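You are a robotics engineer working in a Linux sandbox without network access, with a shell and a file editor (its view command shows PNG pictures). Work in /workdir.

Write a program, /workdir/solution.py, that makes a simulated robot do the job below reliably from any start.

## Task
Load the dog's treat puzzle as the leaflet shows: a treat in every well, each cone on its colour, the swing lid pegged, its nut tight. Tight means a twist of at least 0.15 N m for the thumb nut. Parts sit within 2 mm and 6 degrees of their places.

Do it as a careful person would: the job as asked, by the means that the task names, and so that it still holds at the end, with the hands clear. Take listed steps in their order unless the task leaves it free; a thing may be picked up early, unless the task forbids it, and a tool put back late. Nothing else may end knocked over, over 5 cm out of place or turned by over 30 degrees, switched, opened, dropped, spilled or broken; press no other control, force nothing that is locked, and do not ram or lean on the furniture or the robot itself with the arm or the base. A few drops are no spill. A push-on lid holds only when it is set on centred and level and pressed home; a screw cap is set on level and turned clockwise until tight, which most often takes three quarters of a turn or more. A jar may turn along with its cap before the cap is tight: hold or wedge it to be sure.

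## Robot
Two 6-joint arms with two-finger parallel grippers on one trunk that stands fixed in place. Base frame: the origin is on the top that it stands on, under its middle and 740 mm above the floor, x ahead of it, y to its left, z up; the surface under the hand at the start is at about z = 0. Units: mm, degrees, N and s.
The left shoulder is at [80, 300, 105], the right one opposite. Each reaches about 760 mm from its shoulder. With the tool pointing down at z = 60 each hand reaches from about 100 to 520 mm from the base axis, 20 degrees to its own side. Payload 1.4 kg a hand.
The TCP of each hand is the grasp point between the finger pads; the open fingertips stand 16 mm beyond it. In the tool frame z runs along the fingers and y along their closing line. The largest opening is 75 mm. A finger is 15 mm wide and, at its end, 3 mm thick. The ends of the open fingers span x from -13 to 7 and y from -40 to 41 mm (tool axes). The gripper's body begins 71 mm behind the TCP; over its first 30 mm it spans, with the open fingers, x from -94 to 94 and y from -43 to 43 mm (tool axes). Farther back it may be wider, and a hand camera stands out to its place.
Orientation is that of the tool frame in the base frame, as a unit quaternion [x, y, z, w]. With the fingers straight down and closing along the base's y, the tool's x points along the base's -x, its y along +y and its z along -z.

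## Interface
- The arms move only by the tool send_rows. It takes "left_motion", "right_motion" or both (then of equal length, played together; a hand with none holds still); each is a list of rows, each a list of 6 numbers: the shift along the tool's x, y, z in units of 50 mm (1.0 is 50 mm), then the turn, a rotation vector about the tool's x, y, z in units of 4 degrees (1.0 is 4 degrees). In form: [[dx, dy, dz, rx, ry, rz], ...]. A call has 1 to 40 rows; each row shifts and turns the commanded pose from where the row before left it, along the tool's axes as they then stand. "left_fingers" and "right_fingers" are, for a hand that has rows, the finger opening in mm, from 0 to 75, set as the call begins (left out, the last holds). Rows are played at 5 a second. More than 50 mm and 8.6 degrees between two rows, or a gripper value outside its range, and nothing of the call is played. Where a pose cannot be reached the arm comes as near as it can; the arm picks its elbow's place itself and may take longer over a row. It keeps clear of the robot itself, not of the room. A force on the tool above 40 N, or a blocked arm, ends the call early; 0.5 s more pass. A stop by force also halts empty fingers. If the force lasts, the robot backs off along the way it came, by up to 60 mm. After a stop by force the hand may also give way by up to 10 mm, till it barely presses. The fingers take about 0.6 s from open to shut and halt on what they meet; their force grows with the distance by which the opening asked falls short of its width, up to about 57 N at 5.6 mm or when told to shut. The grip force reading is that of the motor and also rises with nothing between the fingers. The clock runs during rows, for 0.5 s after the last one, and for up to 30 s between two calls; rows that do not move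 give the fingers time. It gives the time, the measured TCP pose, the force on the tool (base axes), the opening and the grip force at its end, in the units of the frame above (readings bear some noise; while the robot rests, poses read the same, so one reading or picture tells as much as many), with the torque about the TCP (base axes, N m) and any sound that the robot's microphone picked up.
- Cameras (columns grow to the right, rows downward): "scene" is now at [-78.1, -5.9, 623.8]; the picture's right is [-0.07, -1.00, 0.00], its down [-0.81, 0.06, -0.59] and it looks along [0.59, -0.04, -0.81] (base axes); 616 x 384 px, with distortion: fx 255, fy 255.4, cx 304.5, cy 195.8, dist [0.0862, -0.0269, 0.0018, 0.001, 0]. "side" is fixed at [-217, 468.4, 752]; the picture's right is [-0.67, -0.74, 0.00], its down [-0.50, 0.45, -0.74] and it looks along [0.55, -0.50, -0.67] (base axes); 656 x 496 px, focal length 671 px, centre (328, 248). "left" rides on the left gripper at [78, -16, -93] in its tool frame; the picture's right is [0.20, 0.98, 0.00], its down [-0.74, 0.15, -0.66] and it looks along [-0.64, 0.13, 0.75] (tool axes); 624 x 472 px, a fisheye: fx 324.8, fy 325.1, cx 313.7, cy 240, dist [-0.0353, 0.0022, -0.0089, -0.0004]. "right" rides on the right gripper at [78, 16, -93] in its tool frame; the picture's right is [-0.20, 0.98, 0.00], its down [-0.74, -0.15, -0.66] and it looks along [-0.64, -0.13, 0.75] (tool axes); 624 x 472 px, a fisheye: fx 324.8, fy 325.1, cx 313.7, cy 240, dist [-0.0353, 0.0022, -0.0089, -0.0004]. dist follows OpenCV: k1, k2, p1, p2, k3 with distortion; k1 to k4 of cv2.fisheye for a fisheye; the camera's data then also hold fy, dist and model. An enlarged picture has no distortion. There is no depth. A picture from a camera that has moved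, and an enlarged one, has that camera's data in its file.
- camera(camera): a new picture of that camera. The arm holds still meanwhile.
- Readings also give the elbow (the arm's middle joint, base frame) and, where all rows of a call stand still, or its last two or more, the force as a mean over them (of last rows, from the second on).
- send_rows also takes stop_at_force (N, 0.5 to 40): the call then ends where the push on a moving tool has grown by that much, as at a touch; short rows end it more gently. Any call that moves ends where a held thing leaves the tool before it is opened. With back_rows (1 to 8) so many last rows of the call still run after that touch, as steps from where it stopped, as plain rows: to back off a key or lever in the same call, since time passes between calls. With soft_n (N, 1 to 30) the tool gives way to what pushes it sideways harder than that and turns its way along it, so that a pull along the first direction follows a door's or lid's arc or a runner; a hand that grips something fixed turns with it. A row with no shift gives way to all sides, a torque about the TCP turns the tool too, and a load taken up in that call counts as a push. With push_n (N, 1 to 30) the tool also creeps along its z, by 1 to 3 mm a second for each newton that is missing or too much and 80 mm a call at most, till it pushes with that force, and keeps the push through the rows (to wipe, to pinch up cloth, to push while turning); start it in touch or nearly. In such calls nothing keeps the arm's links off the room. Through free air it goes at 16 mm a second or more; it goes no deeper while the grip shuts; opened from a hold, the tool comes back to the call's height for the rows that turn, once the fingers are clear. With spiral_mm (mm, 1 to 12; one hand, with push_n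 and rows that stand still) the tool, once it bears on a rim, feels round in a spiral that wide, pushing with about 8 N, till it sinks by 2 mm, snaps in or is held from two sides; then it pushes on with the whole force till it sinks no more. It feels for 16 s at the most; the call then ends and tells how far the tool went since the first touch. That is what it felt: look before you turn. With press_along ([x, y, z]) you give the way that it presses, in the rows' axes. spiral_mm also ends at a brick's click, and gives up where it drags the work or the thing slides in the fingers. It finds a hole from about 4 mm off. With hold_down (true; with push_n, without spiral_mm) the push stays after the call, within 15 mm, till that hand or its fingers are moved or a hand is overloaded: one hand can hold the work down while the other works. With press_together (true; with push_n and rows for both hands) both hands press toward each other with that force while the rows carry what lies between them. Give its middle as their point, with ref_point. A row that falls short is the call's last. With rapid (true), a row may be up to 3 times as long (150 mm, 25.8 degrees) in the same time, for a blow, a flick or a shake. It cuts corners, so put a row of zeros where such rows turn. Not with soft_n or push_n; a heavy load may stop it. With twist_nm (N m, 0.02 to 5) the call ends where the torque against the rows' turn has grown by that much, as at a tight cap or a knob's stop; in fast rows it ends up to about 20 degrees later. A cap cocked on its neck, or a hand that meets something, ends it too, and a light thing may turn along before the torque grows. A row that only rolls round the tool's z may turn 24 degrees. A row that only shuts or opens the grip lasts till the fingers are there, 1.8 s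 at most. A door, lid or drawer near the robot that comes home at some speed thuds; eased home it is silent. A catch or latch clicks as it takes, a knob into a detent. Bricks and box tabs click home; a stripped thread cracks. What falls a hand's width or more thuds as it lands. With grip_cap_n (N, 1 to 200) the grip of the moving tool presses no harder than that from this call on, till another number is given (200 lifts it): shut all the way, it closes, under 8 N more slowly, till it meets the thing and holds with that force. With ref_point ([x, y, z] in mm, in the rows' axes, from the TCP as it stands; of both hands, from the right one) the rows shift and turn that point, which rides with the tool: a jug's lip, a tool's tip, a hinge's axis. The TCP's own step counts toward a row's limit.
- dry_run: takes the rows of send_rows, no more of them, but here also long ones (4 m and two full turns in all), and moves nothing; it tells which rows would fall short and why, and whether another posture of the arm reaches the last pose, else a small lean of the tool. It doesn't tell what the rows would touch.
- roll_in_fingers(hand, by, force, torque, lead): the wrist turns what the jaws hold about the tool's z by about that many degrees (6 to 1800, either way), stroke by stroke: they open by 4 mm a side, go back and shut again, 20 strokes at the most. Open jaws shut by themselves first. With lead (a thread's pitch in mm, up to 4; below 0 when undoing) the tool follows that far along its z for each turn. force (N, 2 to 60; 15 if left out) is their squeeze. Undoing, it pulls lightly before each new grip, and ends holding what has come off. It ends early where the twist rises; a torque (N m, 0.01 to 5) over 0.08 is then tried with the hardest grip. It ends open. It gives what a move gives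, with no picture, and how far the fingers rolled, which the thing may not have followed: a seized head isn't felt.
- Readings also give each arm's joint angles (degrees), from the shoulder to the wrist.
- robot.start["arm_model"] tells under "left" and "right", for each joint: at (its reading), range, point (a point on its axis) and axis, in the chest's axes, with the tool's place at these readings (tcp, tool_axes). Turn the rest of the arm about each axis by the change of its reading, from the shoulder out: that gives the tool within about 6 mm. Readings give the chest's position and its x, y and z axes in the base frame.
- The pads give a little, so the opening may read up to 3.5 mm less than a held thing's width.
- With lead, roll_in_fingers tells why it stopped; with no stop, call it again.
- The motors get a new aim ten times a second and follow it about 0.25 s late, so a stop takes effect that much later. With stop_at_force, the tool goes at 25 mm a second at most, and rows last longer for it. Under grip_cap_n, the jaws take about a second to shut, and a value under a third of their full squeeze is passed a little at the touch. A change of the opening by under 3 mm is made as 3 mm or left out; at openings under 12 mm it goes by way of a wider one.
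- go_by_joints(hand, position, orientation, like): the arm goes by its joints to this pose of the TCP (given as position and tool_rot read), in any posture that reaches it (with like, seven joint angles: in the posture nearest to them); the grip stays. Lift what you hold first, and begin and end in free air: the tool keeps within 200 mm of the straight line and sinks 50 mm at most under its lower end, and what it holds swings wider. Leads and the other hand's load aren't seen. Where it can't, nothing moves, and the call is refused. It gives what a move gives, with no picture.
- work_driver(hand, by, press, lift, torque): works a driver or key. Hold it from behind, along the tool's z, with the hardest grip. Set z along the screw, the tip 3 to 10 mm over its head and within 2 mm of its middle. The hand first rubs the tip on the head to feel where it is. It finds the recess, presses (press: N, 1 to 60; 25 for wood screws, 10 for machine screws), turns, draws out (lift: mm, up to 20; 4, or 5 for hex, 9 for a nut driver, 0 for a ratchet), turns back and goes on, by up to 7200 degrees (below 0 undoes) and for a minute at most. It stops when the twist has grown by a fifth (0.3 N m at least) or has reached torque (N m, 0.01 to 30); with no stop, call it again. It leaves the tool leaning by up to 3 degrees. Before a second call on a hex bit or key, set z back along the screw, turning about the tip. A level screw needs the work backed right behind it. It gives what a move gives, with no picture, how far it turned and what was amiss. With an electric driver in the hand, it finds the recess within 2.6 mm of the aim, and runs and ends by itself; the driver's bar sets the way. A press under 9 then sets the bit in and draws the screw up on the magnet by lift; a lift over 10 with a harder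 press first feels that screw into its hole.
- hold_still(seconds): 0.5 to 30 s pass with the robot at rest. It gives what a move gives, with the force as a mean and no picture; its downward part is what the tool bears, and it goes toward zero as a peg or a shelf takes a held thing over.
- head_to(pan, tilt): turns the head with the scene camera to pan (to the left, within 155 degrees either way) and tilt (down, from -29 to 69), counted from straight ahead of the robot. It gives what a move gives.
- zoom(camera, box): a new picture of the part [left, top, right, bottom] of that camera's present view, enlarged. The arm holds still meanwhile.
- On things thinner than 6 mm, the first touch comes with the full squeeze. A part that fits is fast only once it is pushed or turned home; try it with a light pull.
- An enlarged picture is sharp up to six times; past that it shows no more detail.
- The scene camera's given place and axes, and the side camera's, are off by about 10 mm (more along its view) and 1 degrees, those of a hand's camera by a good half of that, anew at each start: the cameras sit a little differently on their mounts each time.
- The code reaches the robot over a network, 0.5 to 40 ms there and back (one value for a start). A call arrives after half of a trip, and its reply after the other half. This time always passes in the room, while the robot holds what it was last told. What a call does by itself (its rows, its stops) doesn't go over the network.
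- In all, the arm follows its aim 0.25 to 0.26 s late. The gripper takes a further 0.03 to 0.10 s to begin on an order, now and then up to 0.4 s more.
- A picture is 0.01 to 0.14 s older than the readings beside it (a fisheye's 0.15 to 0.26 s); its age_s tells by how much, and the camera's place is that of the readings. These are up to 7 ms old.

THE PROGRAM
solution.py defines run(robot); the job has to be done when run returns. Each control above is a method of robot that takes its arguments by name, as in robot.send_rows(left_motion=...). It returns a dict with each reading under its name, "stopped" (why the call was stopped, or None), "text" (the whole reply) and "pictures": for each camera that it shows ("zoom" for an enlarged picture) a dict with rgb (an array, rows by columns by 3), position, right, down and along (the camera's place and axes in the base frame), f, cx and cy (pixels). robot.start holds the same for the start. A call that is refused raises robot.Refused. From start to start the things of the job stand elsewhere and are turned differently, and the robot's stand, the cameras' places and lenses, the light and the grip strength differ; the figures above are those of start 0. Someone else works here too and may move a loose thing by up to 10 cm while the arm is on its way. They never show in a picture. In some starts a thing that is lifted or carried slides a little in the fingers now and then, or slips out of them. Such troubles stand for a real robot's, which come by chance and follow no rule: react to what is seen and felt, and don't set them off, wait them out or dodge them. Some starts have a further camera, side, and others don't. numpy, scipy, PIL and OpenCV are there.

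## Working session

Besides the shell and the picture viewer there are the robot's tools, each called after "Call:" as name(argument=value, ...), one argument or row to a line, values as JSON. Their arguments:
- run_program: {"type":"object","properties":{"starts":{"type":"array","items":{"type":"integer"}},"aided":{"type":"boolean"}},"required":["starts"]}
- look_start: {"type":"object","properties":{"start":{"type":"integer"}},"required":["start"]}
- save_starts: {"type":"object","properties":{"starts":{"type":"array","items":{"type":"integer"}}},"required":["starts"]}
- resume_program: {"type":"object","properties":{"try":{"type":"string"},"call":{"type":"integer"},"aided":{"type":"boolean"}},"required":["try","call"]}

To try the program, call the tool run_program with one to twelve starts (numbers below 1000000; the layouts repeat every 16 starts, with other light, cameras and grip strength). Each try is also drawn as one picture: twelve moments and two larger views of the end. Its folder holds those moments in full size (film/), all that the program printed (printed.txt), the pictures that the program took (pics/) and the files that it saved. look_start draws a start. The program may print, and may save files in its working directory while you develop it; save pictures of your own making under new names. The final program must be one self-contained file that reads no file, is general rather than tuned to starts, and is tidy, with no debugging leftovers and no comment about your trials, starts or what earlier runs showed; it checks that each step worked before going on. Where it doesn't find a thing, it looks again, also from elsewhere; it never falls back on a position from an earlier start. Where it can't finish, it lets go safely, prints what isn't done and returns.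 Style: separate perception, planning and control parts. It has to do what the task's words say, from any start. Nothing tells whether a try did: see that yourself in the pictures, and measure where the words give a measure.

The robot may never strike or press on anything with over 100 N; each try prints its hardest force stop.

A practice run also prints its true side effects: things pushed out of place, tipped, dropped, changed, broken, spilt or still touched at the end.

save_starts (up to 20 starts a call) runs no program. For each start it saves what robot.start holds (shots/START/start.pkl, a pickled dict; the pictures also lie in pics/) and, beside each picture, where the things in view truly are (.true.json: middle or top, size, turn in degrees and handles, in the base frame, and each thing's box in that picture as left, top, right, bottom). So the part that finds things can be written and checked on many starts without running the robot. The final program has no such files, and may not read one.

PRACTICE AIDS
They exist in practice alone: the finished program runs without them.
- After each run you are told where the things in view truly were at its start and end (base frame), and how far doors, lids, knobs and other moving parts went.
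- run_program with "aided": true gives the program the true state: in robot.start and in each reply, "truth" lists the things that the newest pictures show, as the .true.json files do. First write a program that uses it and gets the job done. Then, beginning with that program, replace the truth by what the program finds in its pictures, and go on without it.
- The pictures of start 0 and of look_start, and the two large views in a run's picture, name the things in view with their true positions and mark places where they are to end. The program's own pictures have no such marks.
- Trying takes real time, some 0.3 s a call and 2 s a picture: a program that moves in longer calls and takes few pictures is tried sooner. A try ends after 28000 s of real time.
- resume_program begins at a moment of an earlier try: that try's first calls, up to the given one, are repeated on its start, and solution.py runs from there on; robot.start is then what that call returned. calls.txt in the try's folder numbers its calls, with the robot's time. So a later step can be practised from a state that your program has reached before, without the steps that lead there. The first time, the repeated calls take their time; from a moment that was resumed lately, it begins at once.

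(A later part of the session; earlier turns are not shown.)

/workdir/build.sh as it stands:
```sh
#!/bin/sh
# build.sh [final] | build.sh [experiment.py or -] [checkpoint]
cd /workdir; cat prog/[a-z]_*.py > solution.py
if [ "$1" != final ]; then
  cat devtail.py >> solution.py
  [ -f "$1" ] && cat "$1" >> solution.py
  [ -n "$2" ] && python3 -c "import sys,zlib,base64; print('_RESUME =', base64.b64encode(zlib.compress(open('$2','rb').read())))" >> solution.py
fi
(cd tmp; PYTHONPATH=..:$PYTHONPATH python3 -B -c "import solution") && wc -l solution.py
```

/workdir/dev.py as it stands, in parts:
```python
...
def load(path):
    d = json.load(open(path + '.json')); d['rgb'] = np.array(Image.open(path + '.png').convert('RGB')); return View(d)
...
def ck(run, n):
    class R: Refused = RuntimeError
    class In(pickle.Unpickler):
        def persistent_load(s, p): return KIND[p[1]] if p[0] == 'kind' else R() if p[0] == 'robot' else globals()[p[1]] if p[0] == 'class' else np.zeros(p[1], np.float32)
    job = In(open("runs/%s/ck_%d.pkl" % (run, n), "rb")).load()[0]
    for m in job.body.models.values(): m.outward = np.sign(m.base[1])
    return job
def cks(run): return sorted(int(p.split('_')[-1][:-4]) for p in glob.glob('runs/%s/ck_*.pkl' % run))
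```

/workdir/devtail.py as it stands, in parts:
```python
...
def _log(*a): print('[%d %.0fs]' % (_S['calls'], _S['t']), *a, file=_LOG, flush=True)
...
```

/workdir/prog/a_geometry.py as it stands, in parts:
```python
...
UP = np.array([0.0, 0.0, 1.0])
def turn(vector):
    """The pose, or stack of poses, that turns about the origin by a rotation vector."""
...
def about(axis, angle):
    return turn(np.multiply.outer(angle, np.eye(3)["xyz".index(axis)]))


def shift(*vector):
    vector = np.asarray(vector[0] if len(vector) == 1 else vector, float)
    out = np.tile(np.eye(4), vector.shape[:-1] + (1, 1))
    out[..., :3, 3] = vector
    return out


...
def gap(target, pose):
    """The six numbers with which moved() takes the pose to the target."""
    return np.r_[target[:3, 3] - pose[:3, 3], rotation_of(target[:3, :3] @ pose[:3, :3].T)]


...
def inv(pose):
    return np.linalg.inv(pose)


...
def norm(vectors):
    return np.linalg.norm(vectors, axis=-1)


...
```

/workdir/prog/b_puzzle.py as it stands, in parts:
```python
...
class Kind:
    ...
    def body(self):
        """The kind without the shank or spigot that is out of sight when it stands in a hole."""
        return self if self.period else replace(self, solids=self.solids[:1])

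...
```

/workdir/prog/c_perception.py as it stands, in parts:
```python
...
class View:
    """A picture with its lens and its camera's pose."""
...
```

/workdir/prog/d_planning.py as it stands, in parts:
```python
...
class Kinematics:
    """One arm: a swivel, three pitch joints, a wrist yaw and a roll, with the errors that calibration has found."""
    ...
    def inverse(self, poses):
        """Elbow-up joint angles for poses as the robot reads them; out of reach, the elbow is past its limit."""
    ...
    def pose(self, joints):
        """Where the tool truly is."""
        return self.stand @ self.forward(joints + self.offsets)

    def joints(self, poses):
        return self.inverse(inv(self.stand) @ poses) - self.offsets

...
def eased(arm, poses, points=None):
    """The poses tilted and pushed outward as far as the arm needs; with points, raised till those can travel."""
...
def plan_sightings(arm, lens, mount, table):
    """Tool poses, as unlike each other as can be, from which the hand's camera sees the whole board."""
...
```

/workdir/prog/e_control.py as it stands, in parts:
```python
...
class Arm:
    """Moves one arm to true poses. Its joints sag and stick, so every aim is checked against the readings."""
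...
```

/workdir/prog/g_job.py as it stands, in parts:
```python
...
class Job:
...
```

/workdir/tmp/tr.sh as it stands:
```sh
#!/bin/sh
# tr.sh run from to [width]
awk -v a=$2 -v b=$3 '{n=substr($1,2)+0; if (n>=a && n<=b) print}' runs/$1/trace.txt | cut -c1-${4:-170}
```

```bash
cd /workdir; cut -c1-330 runs/046_start87/trace.txt | head -70; grep SETBACK runs/046_*/trace.txt | grep -v start87 | cut -c6-200
```

```text
[6 12s] locate_board q=0.90/736/1 [-0.8  4.1  2.7 -0.7 -1.1  1.6]
[9 21s] locate_board q=0.73/602/4 [44.  74.4  5.9 -1.8 -1.3 -1.7]
[12 26s] locate_board q=0.79/648/4 [ 1.3 -4.6 10.  -1.9 -1.1 -0.1]
[15 32s] locate_board q=0.93/765/1 [ 4.7 -2.8  7.7 -2.1 -1.   0.1]
[18 38s] locate_board q=0.86/707/4 [ 1.3  0.2  7.9 -1.7 -1.2 -0.2]
[21 45s] locate_board q=0.77/632/4 [ -7.  -11.1   5.9  -1.8  -0.2   0. ]
[24 52s] locate_board q=0.96/755/1 [10.3 12.3  4.8 -1.1 -1.7  0. ]
[27 58s] locate_board q=0.96/788/4 [ -8.1 -10.9   7.   -1.7  -1.   -0.1]
[27 58s] calibrate misfit 0.65 board [337.7  17.   32. ] 5.0 dq [-0.1  0.  -0.7  2.5 -0.3  0.4] slip [-7.2 -5.  -4.  -0.   0.3 -0.2] stand [ 0.   0.  -9.8  0.6 -0.2  0. ]
[32 76s] locate_board q=0.86/602/4 [-0.6 36.9 23.   6.1 -5.3 -1.1]
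[35 83s] locate_board q=0.90/739/4 [-15.2  21.5  11.    8.9  -1.8   0.9]
[38 89s] locate_board q=0.85/697/4 [ 12.6 -14.1  23.7   7.2  -4.1  -0.1]
[41 95s] locate_board q=0.92/752/4 [16.4 -5.3 16.3  5.4 -6.   0.6]
[44 102s] locate_board NONE q=0.18/146/4 
[47 108s] locate_board q=0.91/748/4 [-17.6  10.5  17.1   7.3  -3.5  -0.1]
[50 114s] locate_board q=0.90/734/4 [ 7.3 -0.9 34.9  6.5 -4.2  0.3]
[53 124s] locate_board NONE q=0.21/153/4 
[56 130s] locate_board q=0.74/574/1 [-6.  -9.4 23.2  6.3 -4.9  0. ]
[56 130s] calibrate misfit 0.83 board [319.1  15.6  32. ] 3.9 dq [-0.1  0.4 -1.4  9.2  1.4 -1.2] slip [ 4.6 -1.3  1.7 -0.1 -0.5  0.3] stand [  0.   -0.  -16.1  -0.4  -0.5   0. ]
[60 137s] locate_board q=0.99/810/4 [  4.1 -18.5   2.6  -0.6  -1.1   2.8]
[63 146s] locate_board q=0.84/687/4 [  1.9 -26.5   9.7  -1.9  -1.1   1.2]
[66 152s] locate_board q=0.91/696/1 [-2.9  6.8  6.2 -1.  -1.5  0.1]
[69 158s] locate_board q=0.98/749/4 [ 7.8 -9.4  7.7 -2.1 -1.   0.1]
[72 164s] locate_board q=0.87/709/4 [ 1.9  0.7  7.8 -1.7 -1.3 -0.1]
[75 171s] locate_board q=0.82/670/4 [ -7.4 -12.1   6.5  -1.8  -0.3  -0.1]
[78 178s] locate_board q=0.93/759/1 [ 9.4 12.4  6.4 -0.9 -1.7  0. ]
[81 184s] locate_board q=0.95/778/4 [ -5.6 -11.2  11.7  -1.3  -1.3   0. ]
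[81 184s] calibrate misfit 0.64 board [337.1  16.6  32. ] 4.8 dq [-0.   0.3 -0.7  2.4 -0.4  0.2] slip [-7.1 -5.  -4.   0.   0.3 -0.2] stand [ 0.   0.  -8.8  0.4 -0.5  0. ]
[85 200s] locate_board q=0.99/755/4 [ 2.6 39.3 30.8  5.8 -5.6 -0.9]
[88 207s] locate_board q=0.88/719/4 [-19.6  14.4   5.6   8.5  -2.    0.6]
[92 215s] locate_board q=0.93/765/4 [15.7 -4.2 24.9  7.3 -4.1  0.1]
[96 223s] send_rows | right hand out of reach, approached as far as the arm can: row 1 (row 1: joint 4 at its end (1 is at the shoulder); short by 11.0 mm and 3.0 degrees) right joints allow a turn about the tool's z of: [0.0, -80.0]
[96 223s] SETBACK the right arm fell short of its aim
[99 228s] send_rows | right hand out of reach, approached as far as the arm can: row 2 (row 2: joint 4 at its end (1 is at the shoulder); short by 10.0 mm and 2.0 degrees) right joints allow a turn about the tool's z of: [10.0, -80.0]
[99 228s] SETBACK the right arm fell short of its aim
[101 232s] send_rows | right hand out of reach, approached as far as the arm can: row 4 (row 4: joint 4 at its end (1 is at the shoulder); short by 19.0 mm and 3.0 degrees) right joints allow a turn about the tool's z of: [10.0, -90.0]
[101 232s] SETBACK the right arm fell short of its aim
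[102 233s] send_rows | right hand out of reach, approached as far as the arm can: row 4 (row 4: joint 4 at its end (1 is at the shoulder); short by 19.0 mm and 3.0 degrees) right joints allow a turn about the tool's z of: [10.0, -90.0]
[102 233s] SETBACK the right arm fell short of its aim
046_start102/trace.txt:[638 1064s] SETBACK the red cone is not where it was seen
046_start103/trace.txt:[199 310s] SETBACK the treat does not sit in its place
046_start103/trace.txt:[642 1070s] SETBACK the green cone does not sit in its place
046_start107/trace.txt:[103 174s] SETBACK the treat is not where it was seen
046_start107/trace.txt:[127 199s] SETBACK the fingers met something beside the treat
046_start107/trace.txt:[152 225s] SETBACK the fingers met something beside the treat
046_start107/trace.txt:[273 400s] SETBACK the treat is not where it was seen
046_start107/trace.txt:[339 492s] SETBACK the fingers met something beside the treat
046_start107/trace.txt:[407 598s] SETBACK the fingers met something beside the treat
046_start107/trace.txt:[541 815s] SETBACK the treat is not where it was seen
046_start107/trace.txt:[607 906s] SETBACK the fingers met something beside the treat
046_start120/trace.txt:[211 325s] SETBACK the left arm fell short of its aim
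046_start120/trace.txt:[213 326s] SETBACK the left arm fell short of its aim
046_start120/trace.txt:[214 326s] SETBACK the left arm fell short of its aim
046_start76/trace.txt:[140 224s] SETBACK the treat is not where it was seen
046_start76/trace.txt:[428 626s] SETBACK the right arm has no way to bring the peg to its place
046_start76/trace.txt:[428 626s] SETBACK the right arm has no way to bring the peg to its place
046_start76/trace.txt:[428 626s] SETBACK the right arm has no way to bring the peg to its place
046_start89/trace.txt:[651 1135s] SETBACK the green cone does not go into its place
046_start90/trace.txt:[342 500s] SETBACK the right arm fell short of its aim
046_start90/trace.txt:[344 504s] SETBACK the right arm has no way to bring the peg to its place
046_start90/trace.txt:[344 504s] SETBACK the right arm has no way to bring the peg to its place
```

View /workdir/runs/046_start87/film.png

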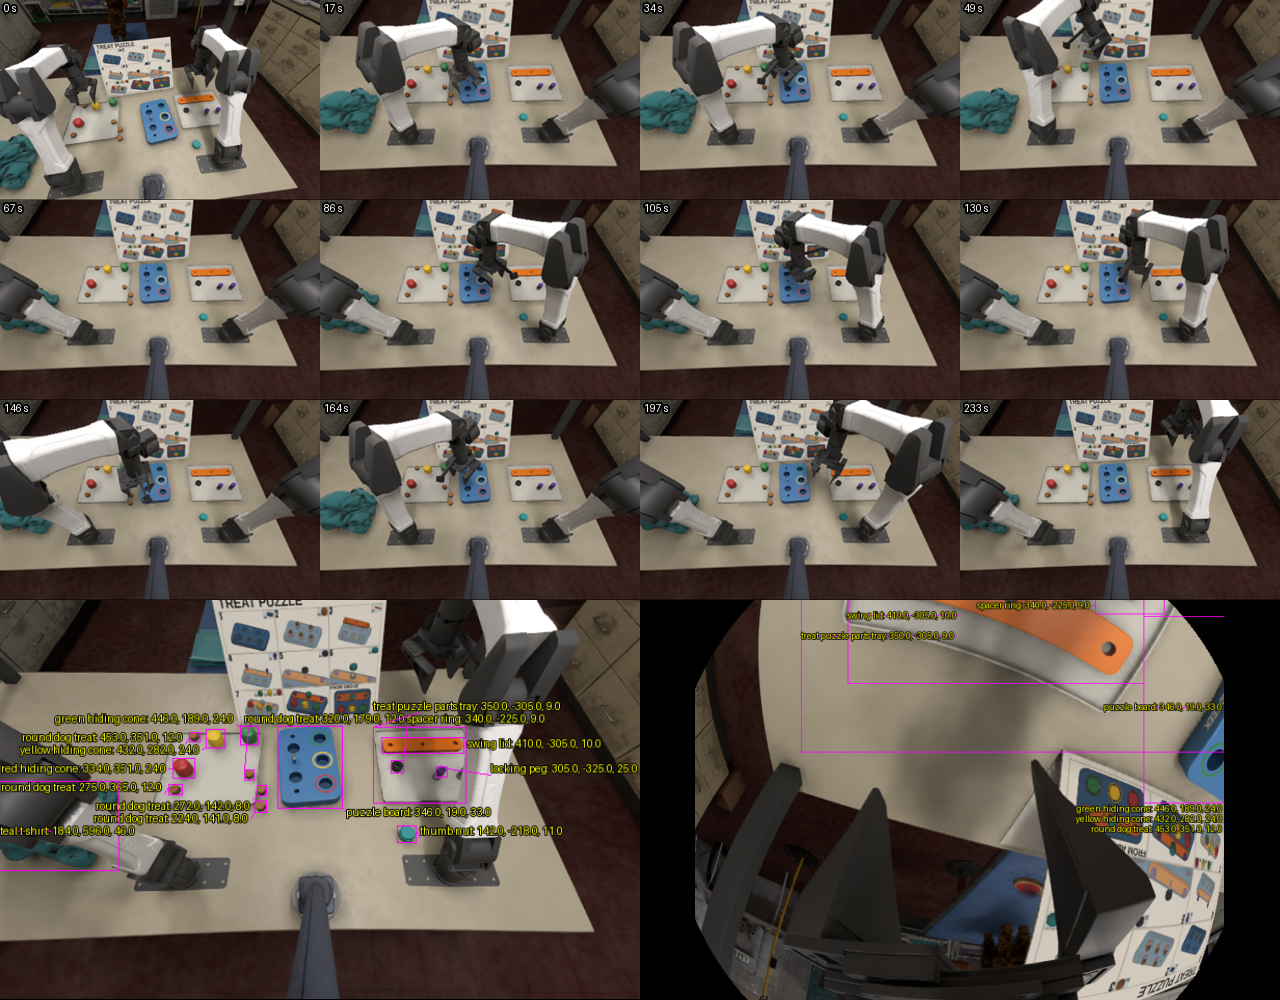

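```bash
cd /workdir; sed -n 84,104p runs/046_start87/calls.txt | cut -c1-300; ls runs/046_start87/pics | tail -5; PYTHONPATH=.:$PYTHONPATH python3 - <<'E'
from dev import *
st=pickle.load(open('shots/7/start.pkl','rb'))
k=Kinematics(st,'right'); print(k.limits, k.zero, st['arm_model']['right']['range'])
for p in sorted(glob.glob('runs/046_start87/pics/*right.json'))[-12:]:
    v=load(p[:-5]); 
    v0=load('runs/046_start87/pics/000_right')
    arm_mount=inv(shift(st['right_position'])@turn(Rotation.from_quat(st['right_tool_rot']).as_rotvec(degrees=True)))@View(st['pictures']['right']).pose
    print(p[-16:],k.inverse(v.pose@inv(arm_mount)))
E
```

```text
84 200.5 s send_rows
85 200.5 s camera
86 204.0 s send_rows
87 207.4 s send_rows
88 207.4 s camera
89 210.4 s send_rows
90 211.3 s send_rows
91 214.7 s send_rows
92 214.7 s camera
93 217.6 s send_rows
94 218.7 s send_rows
95 222.1 s send_rows
96 222.8 s send_rows
97 226.0 s head_to
98 226.9 s send_rows
99 227.8 s send_rows
100 230.7 s head_to
101 232.1 s send_rows
102 233.4 s send_rows
111_right.png
114_right.json
114_right.png
119_right.json
119_right.png
[[-148.  173.]
 [ -88.  118.]
 [  20.  175.]
 [ -88.   88.]
 [   2.  178.]
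 [-118.  118.]] [ 0.   23.74 73.63 82.63 90.    0.  ] [[-148.0, 173.0], [-88.0, 118.0], [0.0, 0.0], [2.0, 175.0], [-88.0, 88.0], [2.0, 178.0], [-118.0, 118.0]]
s/043_right.json [34.72 17.52 90.51 76.72 81.24 62.88]
s/047_right.json [ 65.12  31.58  58.61  75.93 101.54  39.32]
s/051_right.json [46.13 15.78 89.68 69.84 90.01 -0.32]
s/055_right.json [ 27.54  32.19  57.93  76.3   78.53 -39.83]
s/059_right.json [ 60.18   4.87 105.82  74.02  98.76 -60.62]
s/063_right.json [ 50.44  25.61  75.91  76.74  85.3  -70.8 ]
s/067_right.json [ 44.05  -3.81 102.7   77.06  72.58 -76.7 ]
s/071_right.json [ 52.27   8.58  97.76  69.52 107.41  75.86]
s/075_right.json [38.63 17.75 90.21 76.79 81.28 62.78]
s/111_right.json [31.51  4.48 95.84 76.66 79.46 61.1 ]
s/114_right.json [61.37 44.41 43.31 78.61 90.79 37.87]
s/119_right.json [45.66 15.86 79.67 72.93 87.93  0.49]
```

```bash
cd /workdir; cat > exp/e30.py <<'E'
_pl = Arm._send
def _send2(s, rows, *a, **k):
    r = _pl(s, rows, *a, **k)
    _log('SEND', s.side, len(rows), 'robot', np.delete(r[s.side + '_joint angles'], 2), 'mine', s.joints, 'bias', s.bias, 'pos', r[s.side + '_position'])
    return r
Arm._send = _send2
_pp = Arm.play
def _play2(s, path, **k):
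    _log('PLAY', s.side, 'from', s.command, 'to', path[-1], 'max', path.max(0), 'trim', s.trim)
    return _pp(s, path, **k)
Arm.play = _play2
Job.work = lambda s: None
E
./build.sh exp/e30.py; grep -o "right_joint[a-z_ ]*" -r start0/ 2>/dev/null | head -2; python3 -c "
import pickle; print([k for k in pickle.load(open('shots/7/start.pkl','rb'))])"
```

```text
2094 solution.py
['stopped', 'text', 'time_s', 'left_position', 'left_tool_rot', 'left_ft_force', 'left_moment', 'left_gripper_width', 'left_grasp_force', 'left_joint angles', 'left_elbow', 'right_position', 'right_tool_rot', 'right_ft_force', 'right_moment', 'right_gripper_width', 'right_grasp_force', 'right_joint angles', 'right_elbow', 'chest position', 'chest axes', 'head pan, tilt', 'pictures', 'arm_model']
```

```bash
cd /workdir; tmp/tr.sh 046_start107 60 700 250 | grep -E "SETBACK|plan_move|survey|search|locate_resting|lower|grip" | head -90
```

```text
[61 116s] survey swing lid(412,-314|0.0) spacer(297,-321|4.1|L89) thumb nut(182,-247|0.0) treat(112,206|0.0) treat(139,330|0.1|L89) spacer(241,504|4.1) peg(305,-327|0.0) peg(301,-389|0.0) spacer(346,-230|0.0) spacer(301,-389|3.8) treat(348,229|0.0) t
[61 116s] plan_move ==== left treat from [348.3 228.9   4. ] to (48.0, 36.0) cost 0.3
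[65 126s] locate_resting treat q=1.00/110/1 [-0.2  0.1  0.1  0.  -0.   0. ] at [347.9 229.    4.1] lean 0
[70 132s] locate_resting treat q=0.93/104/1 [ 1.  -0.1  0.4  0.  -0.  -0. ] at [349.  228.8   4.6] lean 0
[72 135s] lower left 0.2 [-0.8  0.2]
[73 137s] grip width 24.0 hold [ 0.9  0.  20.7] tilt 0 q [ 14.  19. 105.  56.  89.   0.]
[94 164s] plan_move ==== left treat from [299.4 221.9   4. ] to (75.0, -40.0) cost 0.3
[98 168s] locate_resting treat q=1.00/110/1 [-0.1  0.  -0.1 -0.   0.   0. ] at [299.4 222.4   3.9] lean 0
[103 174s] locate_resting treat NONE q=0.00/0/2  at False lean False
[103 174s] SETBACK the treat is not where it was seen
[115 181s] survey swing lid(412,-314|0.0) spacer(297,-321|4.0|L89) thumb nut(182,-247|0.0) treat(112,206|0.0) treat(139,330|0.1|L89) spacer(239,505|3.9) peg(305,-327|0.0) peg(301,-389|0.0) spacer(346,-230|0.0) spacer(301,-389|3.8) treat(391,232|0.0) 
[115 181s] plan_move ==== left treat from [391.2 231.7   4. ] to (75.0, -40.0) cost 0.5
[119 189s] locate_resting treat q=0.98/108/1 [-0.  -0.1  0.3  0.  -0.  -0. ] at [390.6 231.1   4.3] lean 0
[124 195s] locate_resting treat q=0.97/108/1 [ 0.7  1.2 -0.1 -0.  -0.  -0. ] at [391.3 232.3   4.2] lean 0
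[127 199s] lower left 7.4 [ 0.7 -0.1]
[127 199s] SETBACK the fingers met something beside the treat
[140 208s] survey swing lid(412,-314|0.0) spacer(297,-321|4.0|L89) thumb nut(182,-247|0.0) treat(112,206|0.0) treat(139,330|0.1|L89) spacer(240,504|3.9) peg(305,-327|0.0) peg(301,-389|0.0) spacer(346,-230|0.0) spacer(301,-389|3.8) treat(391,232|0.0) 
[140 208s] plan_move ==== left treat from [391.2 231.7   4. ] to (75.0, -40.0) cost 4.5
[144 216s] locate_resting treat q=0.98/108/1 [-0.4  0.1  0.4  0.  -0.   0. ] at [390.3 232.    4.4] lean 0
[149 222s] locate_resting treat q=0.97/109/1 [ 1.1  0.1 -0.2  0.  -0.  -0. ] at [391.3 232.1   4.2] lean 0
[152 225s] lower left 8.1 [ 3. -3.]
[152 225s] SETBACK the fingers met something beside the treat
[164 234s] survey swing lid(412,-314|0.0) spacer(297,-321|4.1|L89) thumb nut(182,-247|0.0) treat(112,206|0.0) treat(139,330|0.1|L89) spacer(241,504|4.2) peg(305,-327|0.0) peg(301,-389|0.0) spacer(346,-230|0.0) spacer(301,-389|3.8) treat(391,232|0.0) 
[164 234s] plan_move ==== left treat from [447.7 395.4   4. ] to (75.0, -40.0) cost 5.0
[168 242s] locate_resting treat q=0.98/108/1 [-0.6  0.2  0.3  0.  -0.  -0. ] at [446.9 394.8   4.3] lean 0
[173 248s] locate_resting treat q=0.92/102/1 [ 0.2  1.1  0.7  0.  -0.   0. ] at [447.1 395.9   5.1] lean 0
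[175 251s] lower left 1.0 [-0.5  0.1]
[176 253s] grip width 23.5 hold [ 0.3 -0.  21.5] tilt 0 q [ -9.  36.  80.  65.  89. -57.]
[196 278s] plan_move ==== left treat from [111.9 205.6   0. ] to (-48.0, 36.0) cost 5.8
[199 288s] locate_resting treat q=1.00/110/1 [ 0.1  0.1  1.   0.1 -0.   0. ] at [110.9 206.    1. ] lean 0
[204 298s] locate_resting treat q=0.94/103/1 [ 0.3 -1.1 -0.1  0.1  0.   0. ] at [111.1 204.9   1. ] lean 0
[206 300s] lower left -0.0 [0.1 0.5]
[207 303s] grip width 24.2 hold [-2.1 -1.5 22.6] tilt 16 q [ 57.  -8. 139.  64.  93.  34.]
[227 327s] plan_move ==== left treat from [391.2 231.7   4. ] to (0.0, -40.0) cost 8.5
[270 395s] search swing lid(412,-314|0.0) thumb nut(182,-247|0.0) spacer(241,504|4.2) peg(305,-327|0.0) peg(301,-389|0.0) spacer(346,-230|0.0) treat(391,232|0.0) green cone(439,225|0.0) thumb nut(253,509|2.3|L89) red cone(363,394|0.0) yellow cone(410
[270 395s] plan_move ==== right treat from [ 393.6 -418.7    4. ] to (-75.0, -40.0) cost 5.4
[273 400s] locate_resting treat NONE q=0.06/7/2  at False lean False
[273 400s] SETBACK the treat is not where it was seen
[283 404s] survey swing lid(412,-314|0.0) spacer(297,-321|4.1|L89) thumb nut(182,-247|0.0) treat(139,330|0.0|L89) spacer(240,504|4.1) peg(304,-327|0.0) peg(301,-389|0.0) spacer(346,-230|0.0) spacer(301,-389|3.8) treat(391,232|0.0) green cone(439,225|
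[283 404s] plan_move ==== left treat from [391.2 231.7   4. ] to (0.0, -40.0) cost 8.5
[326 470s] search swing lid(412,-314|0.0) thumb nut(182,-247|0.0) treat(139,330|0.0|L89) spacer(240,504|4.1) peg(304,-327|0.0) peg(301,-389|0.0) spacer(346,-230|0.0) treat(391,232|0.0) green cone(439,225|0.0) thumb nut(253,510|2.0|L89) red cone(363,3
[326 470s] plan_move ==== left treat from [391.2 231.7   4. ] to (0.0, -40.0) cost 8.5
[331 482s] locate_resting treat q=0.95/104/1 [-0.3  0.2  0.4  0.  -0.   0. ] at [390.7 231.8   4.4] lean 0
[336 488s] locate_resting treat q=0.96/107/1 [ 0.8  0.4  0.3  0.  -0.  -0. ] at [391.4 232.2   4.6] lean 0
[339 492s] lower left 6.2 [ 0.4 -0.5]
[339 492s] SETBACK the fingers met something beside the treat
[351 500s] survey swing lid(412,-314|0.0) spacer(297,-321|4.0|L89) thumb nut(182,-247|0.0) treat(139,330|0.1|L89) spacer(239,504|4.0) peg(305,-327|0.0) peg(301,-389|0.0) spacer(346,-230|0.0) spacer(301,-389|3.8) treat(391,232|0.0) green cone(440,225|
[351 500s] plan_move ==== left treat from [391.2 231.7   4. ] to (0.0, -40.0) cost 12.4
[394 572s] search swing lid(412,-314|0.0) thumb nut(182,-247|0.0) spacer(239,504|4.0) peg(305,-327|0.0) peg(301,-389|0.0) spacer(346,-230|0.0) treat(391,232|0.0) green cone(440,225|0.0) thumb nut(252,511|1.3|L89) red cone(363,394|0.0) yellow cone(410
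[394 572s] plan_move ==== left treat from [391.2 231.7   4. ] to (0.0, -40.0) cost 12.4
[399 588s] locate_resting treat q=0.96/106/1 [-0.3  0.1  0.2  0.  -0.   0. ] at [390.8 232.    4.2] lean 0
[404 594s] locate_resting treat q=0.98/110/1 [ 0.7  0.2  0.   0.  -0.  -0. ] at [391.5 232.2   4.2] lean 0
[407 598s] lower left 6.3 [ 0.5 -1.3]
[407 598s] SETBACK the fingers met something beside the treat
[419 606s] survey swing lid(412,-314|0.0) spacer(297,-321|4.0|L89) thumb nut(182,-247|0.0) treat(139,330|0.1|L89) spacer(239,504|3.9) peg(304,-327|0.0) peg(301,-389|0.0) spacer(346,-230|0.0) spacer(301,-389|3.8) treat(391,232|0.0) green cone(440,225|
[419 606s] plan_move ==== left treat from [391.2 231.7   4. ] to (0.0, -40.0) cost 16.4
[462 678s] search swing lid(412,-314|0.0) thumb nut(182,-247|0.0) spacer(239,504|3.9) peg(304,-327|0.0) peg(301,-389|0.0) spacer(346,-230|0.0) treat(391,232|0.0) green cone(440,225|0.0) thumb nut(252,511|1.1|L89) red cone(363,394|0.0) yellow cone(410
[462 678s] plan_move ==== left treat from [138.5 332.    0. ] to (0.0, -40.0) cost 13.1
[466 696s] locate_resting treat q=1.00/110/1 [ 0.3  0.   1.5  0.1  0.1 -0. ] at [138.1 333.5   1.5] lean 0
[471 707s] locate_resting treat q=1.00/110/1 [ 2.1  0.5 -0.3 -0.   0.1  0. ] at [140.2 334.1   1.2] lean 0
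[473 710s] lower left 0.0 [-1.1 -0.9]
[474 712s] grip width 24.0 hold [-4.6 -1.6 23. ] tilt 28 q [-33.   3. 136.  69.  90.  28.]
[495 742s] plan_move ==== right treat from [ 393.7 -416.1    4. ] to (-75.0, -40.0) cost 15.0
[538 811s] search swing lid(412,-314|0.0) thumb nut(182,-247|0.0) spacer(239,504|3.9) peg(304,-327|0.0) peg(301,-389|0.0) spacer(346,-230|0.0) treat(391,232|0.0) green cone(440,225|0.0) thumb nut(252,511|1.1|L89) red cone(363,394|0.0) yellow cone(410
[538 811s] plan_move ==== right treat from [ 393.5 -416.7    4. ] to (-75.0, -40.0) cost 12.4
[541 815s] locate_resting treat NONE q=0.27/29/2  at False lean False
[541 815s] SETBACK the treat is not where it was seen
[551 819s] survey swing lid(412,-314|0.0) spacer(297,-321|4.1|L89) thumb nut(182,-247|0.0) spacer(241,504|4.1) peg(305,-327|0.0) peg(301,-389|0.0) spacer(346,-230|0.0) spacer(301,-389|3.7) treat(391,232|0.0) green cone(440,225|0.0) thumb nut(253,509|
[551 819s] plan_move ==== left treat from [391.2 231.7   4. ] to (-75.0, -40.0) cost 16.7
[594 885s] search swing lid(412,-314|0.0) thumb nut(182,-247|0.0) spacer(241,504|4.1) peg(305,-327|0.0) peg(301,-389|0.0) spacer(346,-230|0.0) treat(391,232|0.0) green cone(440,225|0.0) thumb nut(253,509|2.1|L89) red cone(363,394|0.0) yellow cone(410
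[594 885s] plan_move ==== left treat from [391.2 231.7   4. ] to (-75.0, -40.0) cost 16.7
[599 896s] locate_resting treat q=0.98/108/1 [-0.2  0.2  0.1  0.  -0.  -0. ] at [390.8 232.1   4.1] lean 0
[604 902s] locate_resting treat q=0.97/109/1 [ 0.8  0.2  0.2  0.  -0.  -0. ] at [391.6 232.3   4.3] lean 0
[607 906s] lower left 7.6 [-0.  -0.8]
[607 906s] SETBACK the fingers met something beside the treat
[619 914s] survey swing lid(412,-314|0.0) spacer(297,-321|4.0|L89) thumb nut(182,-247|0.0) spacer(239,505|3.9) peg(305,-327|0.0) peg(301,-389|0.0) spacer(346,-230|0.0) spacer(301,-389|3.8) treat(391,232|0.0) green cone(440,224|0.0) thumb nut(252,511|
[619 914s] plan_move ==== left treat from [391.2 231.7   4. ] to (-75.0, -40.0) cost 20.7
[662 986s] search swing lid(412,-314|0.0) thumb nut(182,-247|0.0) spacer(239,505|3.9) peg(305,-327|0.0) peg(301,-389|0.0) spacer(346,-230|0.0) treat(391,232|0.0) green cone(440,224|0.0) thumb nut(252,511|1.1|L89) red cone(363,394|0.0) yellow cone(410
[662 986s] plan_move ==== left treat from [391.2 231.7   4. ] to (-75.0, -40.0) cost 20.7
[667 1002s] locate_resting treat q=0.97/107/1 [-0.2  0.1  0.4  0.  -0.  -0. ] at [390.6 231.6   4.4] lean 0
[672 1009s] locate_resting treat q=0.96/108/1 [ 0.9  0.8  0.1 -0.  -0.  -0. ] at [391.5 232.4   4.5] lean 0
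[675 1012s] lower left 4.8 [1.2 0.2]
[676 1015s] grip width 23.8 hold [-0.9 -0.  25.1] tilt 1 q [ 14.  26.  94.  60.  90. -18.]
[695 1036s] plan_move ==== right swing lid from [ 411.6 -313.6    4. ] to (0.0, 36.0) cost 1.5
[700 1050s] locate_resting swing lid q=0.97/263/1 [ 0.3 -1.3 -1.1 -0.3  0.   0.1] at [ 411.9 -314.8    2.9] lean 0
```

Call:
run_program(
  starts=[87],
)

```text
start 87: the program ran to its end; ended at 127 s after 63 calls; force stops 0; side effects: none; picture: runs/047_start87/film.png
truly, at the start (base frame, mm): puzzle board middle [297.0, -55.0, 33.0], turned 7.0 degrees; round dog treat middle [275.0, 365.0, 12.0], turned -90.0 degrees; round dog treat middle [272.0, 142.0, 8.0], turned -140.0 degrees; round dog treat middle [224.0, 141.0, 8.0], turned -61.0 degrees; round dog treat middle [320.0, 179.0, 12.0], turned -55.0 degrees; round dog treat middle [453.0, 351.0, 12.0], turned -57.0 degrees; red hiding cone middle [334.0, 351.0, 24.0], turned 140.0 degrees; yellow hiding cone middle [432.0, 282.0, 24.0], turned 76.0 degrees; green hiding cone middle [446.0, 189.0, 24.0], turned -129.0 degrees; swing lid middle [410.0, -305.0, 10.0], turned -90.0 degrees; spacer ring middle [340.0, -225.0, 9.0], turned -90.0 degrees; locking peg middle [305.0, -325.0, 25.0], turned -90.0 degrees; locking peg middle [305.0, -387.0, 25.0], turned -90.0 degrees; thumb nut middle [142.0, -218.0, 11.0], turned -105.0 degrees; treat puzzle parts tray middle [350.0, 285.0, 6.0], turned -90.0 degrees; treat puzzle parts tray middle [350.0, -305.0, 9.0], turned -90.0 degrees
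truly, at the end (base frame, mm): puzzle board middle [297.0, -55.0, 33.0], turned 7.0 degrees; round dog treat middle [275.0, 365.0, 12.0], turned -90.0 degrees; round dog treat middle [272.0, 142.0, 8.0], turned -140.0 degrees; round dog treat middle [224.0, 141.0, 8.0], turned -61.0 degrees; round dog treat middle [320.0, 179.0, 12.0], turned -55.0 degrees; round dog treat middle [453.0, 351.0, 12.0], turned -57.0 degrees; red hiding cone middle [334.0, 351.0, 24.0], turned 140.0 degrees; yellow hiding cone middle [432.0, 282.0, 24.0], turned 76.0 degrees; green hiding cone middle [446.0, 189.0, 24.0], turned -129.0 degrees; swing lid middle [410.0, -305.0, 10.0], turned -90.0 degrees; spacer ring middle [340.0, -225.0, 9.0], turned -90.0 degrees; locking peg middle [305.0, -325.0, 25.0], turned -90.0 degrees; locking peg middle [305.0, -387.0, 25.0], turned -90.0 degrees; thumb nut middle [142.0, -218.0, 11.0], turned -105.0 degrees; teal t-shirt middle [184.0, 596.0, 46.0], its own corners (two of the hem, then the upper outer ends) [[141.0, 498.0, 2.0], [160.0, 530.0, 1.0], [224.0, 500.0, 30.0], [209.0, 500.0, 4.0]], the middle of its top edge [205.0, 655.0, 79.0], 13% lying open; treat puzzle parts tray middle [350.0, -305.0, 9.0], turned -90.0 degrees
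Not done: treat not in its place, treat not in its place, treat not in its place, treat not in its place, treat not in its place, swing lid not in its place, peg not in its place, peg not in its place, spacer not in its place, thumb nut not in its place, red cone not in its place, yellow cone not in its place, green cone not in its place.
```

```bash
cd /workdir; grep -E "right|calibrate" runs/047_start87/trace.txt | cut -c1-230 | head -60; ls runs/046_start87 runs/046_start87/film
```

```text
[3 8s] PLAY right from [ 0.3 23.5 73.9 80.1 89.6  0.3] to [-75.   -7.2  94.3  79.8  90.    0. ] max [-4.1 21.8 94.3 80.1 90.   0.3] trim [0. 0. 0. 0. 0. 0.]
[4 11s] SEND right 16 robot [-75.2  -6.9  93.9  80.   89.8  -0.5] mine [-75.3  -6.9  93.9  80.   89.7  -0.6] bias [-0.7 -0.2  0. ] pos [122.1, -532.8, 196.1]
[27 56s] calibrate misfit 0.66 board [287.8 -57.2  32. ] 6.9 dq [-0.1  0.1 -0.9  2.7 -0.5  0.2] slip [-7.7 -5.  -3.9  0.   0.5 -0.1] stand [  0.    0.  -11.    0.6  -0.4   0. ]
[28 65s] PLAY right from [-75.   -7.2  94.3  79.8  90.    0. ] to [ 63.5  -4.1 102.8  77.1 107.5  76.4] max [ 63.5  -4.1 102.8  79.9 107.5  76.4] trim [0. 0. 0. 0. 0. 0.]
[29 70s] SEND right 23 robot [ 63.2  -3.9 102.6  77.5 107.4  76.1] mine [ 63.3  -4.  102.6  77.6 107.4  76.3] bias [-0.7 -0.2  0. ] pos [184.9, -72.8, 145.4]
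[29 70s] PLAY right from [ 63.5  -4.1 102.8  77.1 107.5  76.4] to [ 63.5  -4.1 102.8  77.1 107.5  76.4] max [ 64.2  -3.5 103.6  78.1 109.   77.9] trim [0. 0. 0. 0. 0. 0.]
[30 74s] SEND right 14 robot [ 63.3  -4.1 102.8  77.  107.4  76.1] mine [ 63.4  -4.2 103.   77.  107.5  76.2] bias [-0.7 -0.2  0. ] pos [185.0, -71.7, 144.9]
[31 74s] PLAY right from [ 63.5  -4.1 102.8  77.1 107.5  76.4] to [40.6 17.8 90.1 76.7 81.1 63.2] max [ 58.8  17.8 100.2  77.  102.2  73.7] trim [ 0.1  0.1 -0.1  0.1  0.1  0.2]
[32 76s] SEND right 6 robot [40.7 17.6 90.  75.5 81.5 63.4] mine [40.8 17.3 90.3 75.3 81.5 63.4] bias [-0.7 -0.2  0. ] pos [260.5, -43.7, 108.8]
[32 76s] PLAY right from [40.6 17.8 90.1 76.7 81.1 63.2] to [40.6 17.8 90.1 76.7 81.1 63.2] max [41.3 18.4 90.9 77.7 82.6 64.7] trim [ 0.1  0.1 -0.1  0.1  0.1  0.2]
[33 79s] SEND right 14 robot [40.6 18.1 89.8 76.9 81.1 63.1] mine [40.6 17.9 90.1 76.8 81.  63.1] bias [-0.7 -0.2  0. ] pos [256.7, -46.6, 108.2]
[34 79s] PLAY right from [40.6 17.8 90.1 76.7 81.1 63.2] to [ 71.3   5.1  93.9  67.1 101.8  39.8] max [ 71.3  16.6  93.9  75.8 101.8  60.9] trim [ 0.  -0.1  0.  -0.1  0.1  0.1]
[35 83s] SEND right 11 robot [ 71.1   5.3  93.8  67.6 101.7  40.1] mine [ 71.2   5.2  93.9  67.6 101.8  40.2] bias [-0.7 -0.1 -0. ] pos [169.2, 0.0, 144.6]
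[35 83s] PLAY right from [ 71.3   5.1  93.9  67.1 101.8  39.8] to [ 71.3   5.1  93.9  67.1 101.8  39.8] max [ 72.    5.7  94.7  68.1 103.3  41.3] trim [ 0.  -0.1  0.  -0.1  0.1  0.1]
[36 86s] SEND right 14 robot [ 71.2   5.3  93.7  67.2 101.9  39.7] mine [ 71.3   5.3  93.7  67.3 101.9  39.9] bias [-0.7 -0.1 -0. ] pos [169.6, 1.6, 145.4]
[37 86s] PLAY right from [ 71.3   5.1  93.9  67.1 101.8  39.8] to [ 70.9  31.9  58.2  75.9 101.6  39.3] max [ 71.2  31.9  88.   75.9 101.8  39.7] trim [-0.  -0.2  0.2 -0.2 -0.  -0.1]
[38 89s] SEND right 7 robot [ 70.7  31.8  58.3  75.5 101.6  38.8] mine [ 70.8  31.5  58.7  75.3 101.7  38.9] bias [-0.7 -0.3  0.1] pos [208.3, 104.9, 145.6]
[38 89s] PLAY right from [ 70.9  31.9  58.2  75.9 101.6  39.3] to [ 70.9  31.9  58.2  75.9 101.6  39.3] max [ 71.6  32.5  59.   76.9 103.1  40.8] trim [-0.  -0.2  0.2 -0.2 -0.  -0.1]
[39 93s] SEND right 14 robot [ 70.9  32.4  57.9  75.9 101.8  39.1] mine [ 71.   32.3  57.9  76.  101.8  39.2] bias [-0.7 -0.3  0.1] pos [207.7, 105.5, 143.5]
[40 93s] PLAY right from [ 70.9  31.9  58.2  75.9 101.6  39.3] to [ 29.3 -12.  110.   77.6  92.7  35.1] max [ 67.9  28.7 110.   77.6 101.   39. ] trim [-0.  -0.4  0.3 -0.1 -0.2  0. ]
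[41 96s] SEND right 13 robot [ 29.2 -11.4 109.7  78.   92.9  35. ] mine [ 29.2 -11.6 109.9  78.   93.   35.1] bias [-0.7 -0.4  0. ] pos [225.1, -188.6, 144.5]
[41 96s] PLAY right from [ 29.3 -12.  110.   77.6  92.7  35.1] to [ 29.2 -12.  110.   77.6  92.7  35.1] max [ 29.9 -11.4 110.8  78.6  94.2  36.6] trim [-0.  -0.4  0.3 -0.1 -0.2  0. ]
[42 99s] SEND right 14 robot [ 29.1 -11.6 109.7  77.7  92.8  35. ] mine [ 29.2 -11.7 109.8  77.8  92.9  35. ] bias [-0.7 -0.4  0. ] pos [226.1, -187.8, 145.3]
[43 99s] PLAY right from [ 29.2 -12.  110.   77.6  92.7  35.1] to [52.2  2.2 97.2 75.5 89.8  0.1] max [ 52.2   2.2 108.8  77.4  92.4  31.5] trim [ 0.1 -0.3  0.3 -0.1 -0.2  0.1]
[44 103s] SEND right 11 robot [52.   2.  97.3 75.6 90.3  0.3] mine [52.1  1.9 97.5 75.6 90.3  0.3] bias [-0.8 -0.5  0. ] pos [219.3, -96.9, 145.0]
[44 103s] PLAY right from [52.2  2.2 97.2 75.5 89.8  0.1] to [52.2  2.2 97.2 75.5 89.8  0.1] max [52.9  2.8 97.9 76.5 91.3  1.6] trim [ 0.1 -0.3  0.3 -0.1 -0.2  0.1]
[45 106s] SEND right 14 robot [52.   2.4 96.8 75.7 89.7 -0.2] mine [52.   2.2 97.1 75.6 89.7 -0.2] bias [-0.8 -0.5  0. ] pos [219.7, -94.6, 145.4]
[46 106s] PLAY right from [52.2  2.2 97.2 75.5 89.8  0.1] to [ 70.   -7.4 117.8  75.   98.5 -56.6] max [ 70.    1.4 117.8  75.4  98.5  -4.3] trim [ 0.2 -0.   0.1 -0.1  0.1  0.3]
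[47 110s] SEND right 14 robot [ 69.6  -7.2 117.3  75.4  98.1 -56.4] mine [ 69.8  -7.3 117.5  75.3  98.1 -56.4] bias [-0.8 -0.5  0. ] pos [182.6, -141.3, 109.0]
[47 110s] PLAY right from [ 70.   -7.4 117.8  75.   98.5 -56.6] to [ 70.   -7.4 117.8  75.1  98.5 -56.6] max [ 70.7  -6.8 118.5  76.1 100.  -55.1] trim [ 0.2 -0.   0.1 -0.1  0.1  0.3]
[48 114s] SEND right 14 robot [ 69.8  -7.3 117.7  74.9  98.5 -56.8] mine [ 70.   -7.5 117.9  74.9  98.5 -56.7] bias [-0.8 -0.5  0. ] pos [183.2, -141.2, 108.1]
[49 114s] calibrate misfit 0.96 board [265.6 -54.7  32. ] 6.0 dq [ 0.1  0.1  0.1  8.   0.7 -1.3] slip [ 5.3 -0.7  1.5 -0.2 -0.7  0.3] stand [  0.   -0.  -13.4  -0.5  -0.9   0. ]
[49 114s] PLAY right from [ 70.   -7.4 117.8  75.1  98.5 -56.6] to [ 70.   -7.5 116.7  76.2  98.5 -56.6] max [ 70.   -7.5 116.7  76.2  98.5 -56.6] trim [ 0.   0.1 -0.1  0.1 -0.   0.1]
[50 116s] SEND right 2 robot [ 69.7  -7.3 116.8  75.9  98.5 -56.9] mine [ 69.7  -7.6 117.   75.9  98.4 -57. ] bias [-0.8 -0.4 -0. ] pos [183.8, -141.6, 111.9]
[50 116s] PLAY right from [ 70.   -7.5 116.7  76.2  98.5 -56.6] to [-74.   -2.8  88.6  76.9  90.1   2.3] max [ 65.6  -2.8 115.9  76.9  98.2   2.3] trim [ 0.   0.1 -0.1  0.1 -0.   0.1]
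[51 123s] SEND right 35 robot [-73.5  -2.6  88.6  76.8  90.3   2.2] mine [-73.7  -2.6  88.6  76.6  90.2   2. ] bias [-0.8 -0.4 -0. ] pos [139.2, -565.9, 203.3]
runs/046_start87:
calls.txt
film
film.png
fits.pkl
pics
printed.txt
solution.py
trace.txt

runs/046_start87/film:
00_0s.png
01_17s.png
02_34s.png
03_49s.png
04_67s.png
05_86s.png
06_105s.png
07_130s.png
08_146s.png
09_164s.png
10_197s.png
11_233s.png
```

```bash
cd /workdir; PYTHONPATH=.:$PYTHONPATH python3 - <<'E'
from dev import *
job=ck('046_start103',cks('046_start103')[0])
arm=job.body.arms['right']; m=arm.model; t=job.table
m.offsets=np.array([-0.1,0.4,-1.4,9.2,1.4,-1.2]); m.stand=shift(m.base+UP*-16.1)@turn([-0.4,-0.5,0])@shift(-m.base)
t.board=shift(337.1,16.6,32)@about('z',4.8)
arm.width=75
for p in plan_sightings(m,arm.lens,arm.mount,t)[::-1]:
    e=eased(m,p[None],arm.points)[0]
    print(m.joints(p),m.joints(e),e[:3,3],norm(gap(m.pose(m.joints(e)),e)))
E
```

```text
[34.21  4.75 94.97 77.26 79.32 61.04] [34.21  4.75 94.97 77.26 79.32 61.04] [ 231.27 -104.4   145.  ] 0.04636313747031446
[67.27 32.78 53.49 71.48 99.54 40.28] [67.27 32.78 53.49 71.48 99.54 40.28] [229.32  95.2  145.  ] 0.044169930069240214
[48.31 16.13 78.11 72.6  87.91  0.64] [48.31 16.13 78.11 72.6  87.91  0.64] [270.77 -59.23 145.  ] 0.042035081933106705
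[ 32.91  44.78  43.44  79.83  84.91 -36.67] [ 32.93  42.65  46.15  77.76  84.97 -36.65] [429.35 -79.76 109.04] 0.04468851481914448
[ 29.44  19.45  73.87  65.    76.21 -38.73] [ 29.44  19.45  73.87  65.    76.21 -38.73] [ 386.42 -105.38  145.  ] 0.045270275973724315
[ 65.73  -8.16 107.22  77.89  96.47 -56.66] [ 65.73  -8.16 107.22  77.89  96.47 -56.66] [ 191.77 -149.56  145.  ] 0.04470122640434728
[ 46.66   8.43  96.2   63.11  70.42 -75.39] [ 46.66   8.44  95.37  63.93  70.42 -75.4 ] [270.77 -59.23 108.61] 0.04912711774635576
```

```bash
cd /workdir; cat > solution.py <<'E'
def run(robot):
    s = robot.start
    print({k: s[k] for k in s if k.startswith('right_') or k == 'time_s'})
E
```

```text
(no output)
```

Call:
resume_program(
  try="046_start87",
  call=93,
)

```text
start 87: the program ran to its end; ended at 218 s after 0 calls; force stops 0; side effects: none; picture: runs/048_start87/film.png
truly, at the start (base frame, mm): puzzle board middle [297.0, -55.0, 33.0], turned 7.0 degrees; round dog treat middle [275.0, 365.0, 12.0], turned -90.0 degrees; round dog treat middle [272.0, 142.0, 8.0], turned -140.0 degrees; round dog treat middle [224.0, 141.0, 8.0], turned -61.0 degrees; round dog treat middle [320.0, 179.0, 12.0], turned -55.0 degrees; round dog treat middle [453.0, 351.0, 12.0], turned -57.0 degrees; red hiding cone middle [334.0, 351.0, 24.0], turned 140.0 degrees; yellow hiding cone middle [432.0, 282.0, 24.0], turned 76.0 degrees; green hiding cone middle [446.0, 189.0, 24.0], turned -129.0 degrees; swing lid middle [410.0, -305.0, 10.0], turned -90.0 degrees; spacer ring middle [340.0, -225.0, 9.0], turned -90.0 degrees; locking peg middle [305.0, -325.0, 25.0], turned -90.0 degrees; locking peg middle [305.0, -387.0, 25.0], turned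 -90.0 degrees; thumb nut middle [142.0, -218.0, 11.0], turned -105.0 degrees; treat puzzle parts tray middle [350.0, 285.0, 6.0], turned -90.0 degrees; treat puzzle parts tray middle [350.0, -305.0, 9.0], turned -90.0 degrees
truly, at the end (base frame, mm): puzzle board middle [346.0, 19.0, 33.0], turned 5.0 degrees; round dog treat middle [275.0, 365.0, 12.0], turned -90.0 degrees; round dog treat middle [272.0, 142.0, 8.0], turned -140.0 degrees; round dog treat middle [224.0, 141.0, 8.0], turned -61.0 degrees; round dog treat middle [320.0, 179.0, 12.0], turned -55.0 degrees; round dog treat middle [453.0, 351.0, 12.0], turned -57.0 degrees; red hiding cone middle [334.0, 351.0, 24.0], turned 140.0 degrees; yellow hiding cone middle [432.0, 282.0, 24.0], turned 76.0 degrees; green hiding cone middle [446.0, 189.0, 24.0], turned -129.0 degrees; swing lid middle [410.0, -305.0, 10.0], turned -90.0 degrees; spacer ring middle [340.0, -225.0, 9.0], turned -90.0 degrees; locking peg middle [305.0, -325.0, 25.0], turned -90.0 degrees; locking peg middle [305.0, -387.0, 25.0], turned -90.0 degrees; thumb nut middle [142.0, -218.0, 11.0], turned -105.0 degrees; treat puzzle leaflet middle [612.0, 25.0, 133.0], turned -86.0 degrees; teal t-shirt middle [184.0, 596.0, 46.0], its own corners (two of the hem, then the upper outer ends) [[141.0, 498.0, 2.0], [160.0, 530.0, 1.0], [224.0, 500.0, 30.0], [209.0, 500.0, 4.0]], the middle of its top edge [205.0, 655.0, 79.0], 13% lying open
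{'time_s': 217.6, 'right_position': [485.4, -64.8, 118.5], 'right_tool_rot': [-0.549, 0.822, 0.032, 0.149], 'right_ft_force': [-7.5, -4.8, -6.0], 'right_moment': [0.23, -0.4, -0.03], 'right_gripper_width': 75.1, 'right_grasp_force': 0.0, 'right_joint angles': [30.4, 44.7, 0.0, 43.5, 74.7, 85.4, -36.4], 'right_elbow': [237.2, -195.9, 293.2]}
```

Call:
resume_program(
  try="046_start87",
  call=95,
)

```text
start 87: the program ran to its end; ended at 222 s after 0 calls; force stops 0; side effects: none; picture: runs/049_start87/film.png
truly, at the start (base frame, mm): puzzle board middle [297.0, -55.0, 33.0], turned 7.0 degrees; round dog treat middle [275.0, 365.0, 12.0], turned -90.0 degrees; round dog treat middle [272.0, 142.0, 8.0], turned -140.0 degrees; round dog treat middle [224.0, 141.0, 8.0], turned -61.0 degrees; round dog treat middle [320.0, 179.0, 12.0], turned -55.0 degrees; round dog treat middle [453.0, 351.0, 12.0], turned -57.0 degrees; red hiding cone middle [334.0, 351.0, 24.0], turned 140.0 degrees; yellow hiding cone middle [432.0, 282.0, 24.0], turned 76.0 degrees; green hiding cone middle [446.0, 189.0, 24.0], turned -129.0 degrees; swing lid middle [410.0, -305.0, 10.0], turned -90.0 degrees; spacer ring middle [340.0, -225.0, 9.0], turned -90.0 degrees; locking peg middle [305.0, -325.0, 25.0], turned -90.0 degrees; locking peg middle [305.0, -387.0, 25.0], turned -90.0 degrees; thumb nut middle [142.0, -218.0, 11.0], turned -105.0 degrees; treat puzzle parts tray middle [350.0, 285.0, 6.0], turned -90.0 degrees; treat puzzle parts tray middle [350.0, -305.0, 9.0], turned -90.0 degrees
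truly, at the end (base frame, mm): puzzle board middle [346.0, 19.0, 33.0], turned 5.0 degrees; round dog treat middle [275.0, 365.0, 12.0], turned -90.0 degrees; round dog treat middle [272.0, 142.0, 8.0], turned -140.0 degrees; round dog treat middle [224.0, 141.0, 8.0], turned -61.0 degrees; round dog treat middle [320.0, 179.0, 12.0], turned -55.0 degrees; round dog treat middle [453.0, 351.0, 12.0], turned -57.0 degrees; red hiding cone middle [334.0, 351.0, 24.0], turned 140.0 degrees; yellow hiding cone middle [432.0, 282.0, 24.0], turned 76.0 degrees; green hiding cone middle [446.0, 189.0, 24.0], turned -129.0 degrees; swing lid middle [410.0, -305.0, 10.0], turned -90.0 degrees; spacer ring middle [340.0, -225.0, 9.0], turned -90.0 degrees; locking peg middle [305.0, -325.0, 25.0], turned -90.0 degrees; locking peg middle [305.0, -387.0, 25.0], turned -90.0 degrees; thumb nut middle [142.0, -218.0, 11.0], turned -105.0 degrees; treat puzzle leaflet middle [612.0, 25.0, 133.0], turned -86.0 degrees; teal t-shirt middle [184.0, 596.0, 46.0], its own corners (two of the hem, then the upper outer ends) [[141.0, 498.0, 2.0], [160.0, 530.0, 1.0], [224.0, 500.0, 30.0], [209.0, 500.0, 4.0]], the middle of its top edge [205.0, 655.0, 79.0], 13% lying open
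{'time_s': 222.1, 'right_position': [488.8, -64.3, 115.9], 'right_tool_rot': [-0.551, 0.82, 0.038, 0.151], 'right_ft_force': [0.9, 0.0, -2.6], 'right_moment': [0.39, -0.65, -0.02], 'right_gripper_width': 75.1, 'right_grasp_force': 0.0, 'right_joint angles': [30.0, 45.8, 0.0, 42.3, 75.0, 84.6, -36.9], 'right_elbow': [241.2, -194.9, 289.2]}
```

Call:
save_starts(
  starts=[87],
)

```text
shots/87: start.pkl, pics/000_scene.true.json, pics/000_right.true.json, pics/000_left.true.json, pics/000_side.true.json
```

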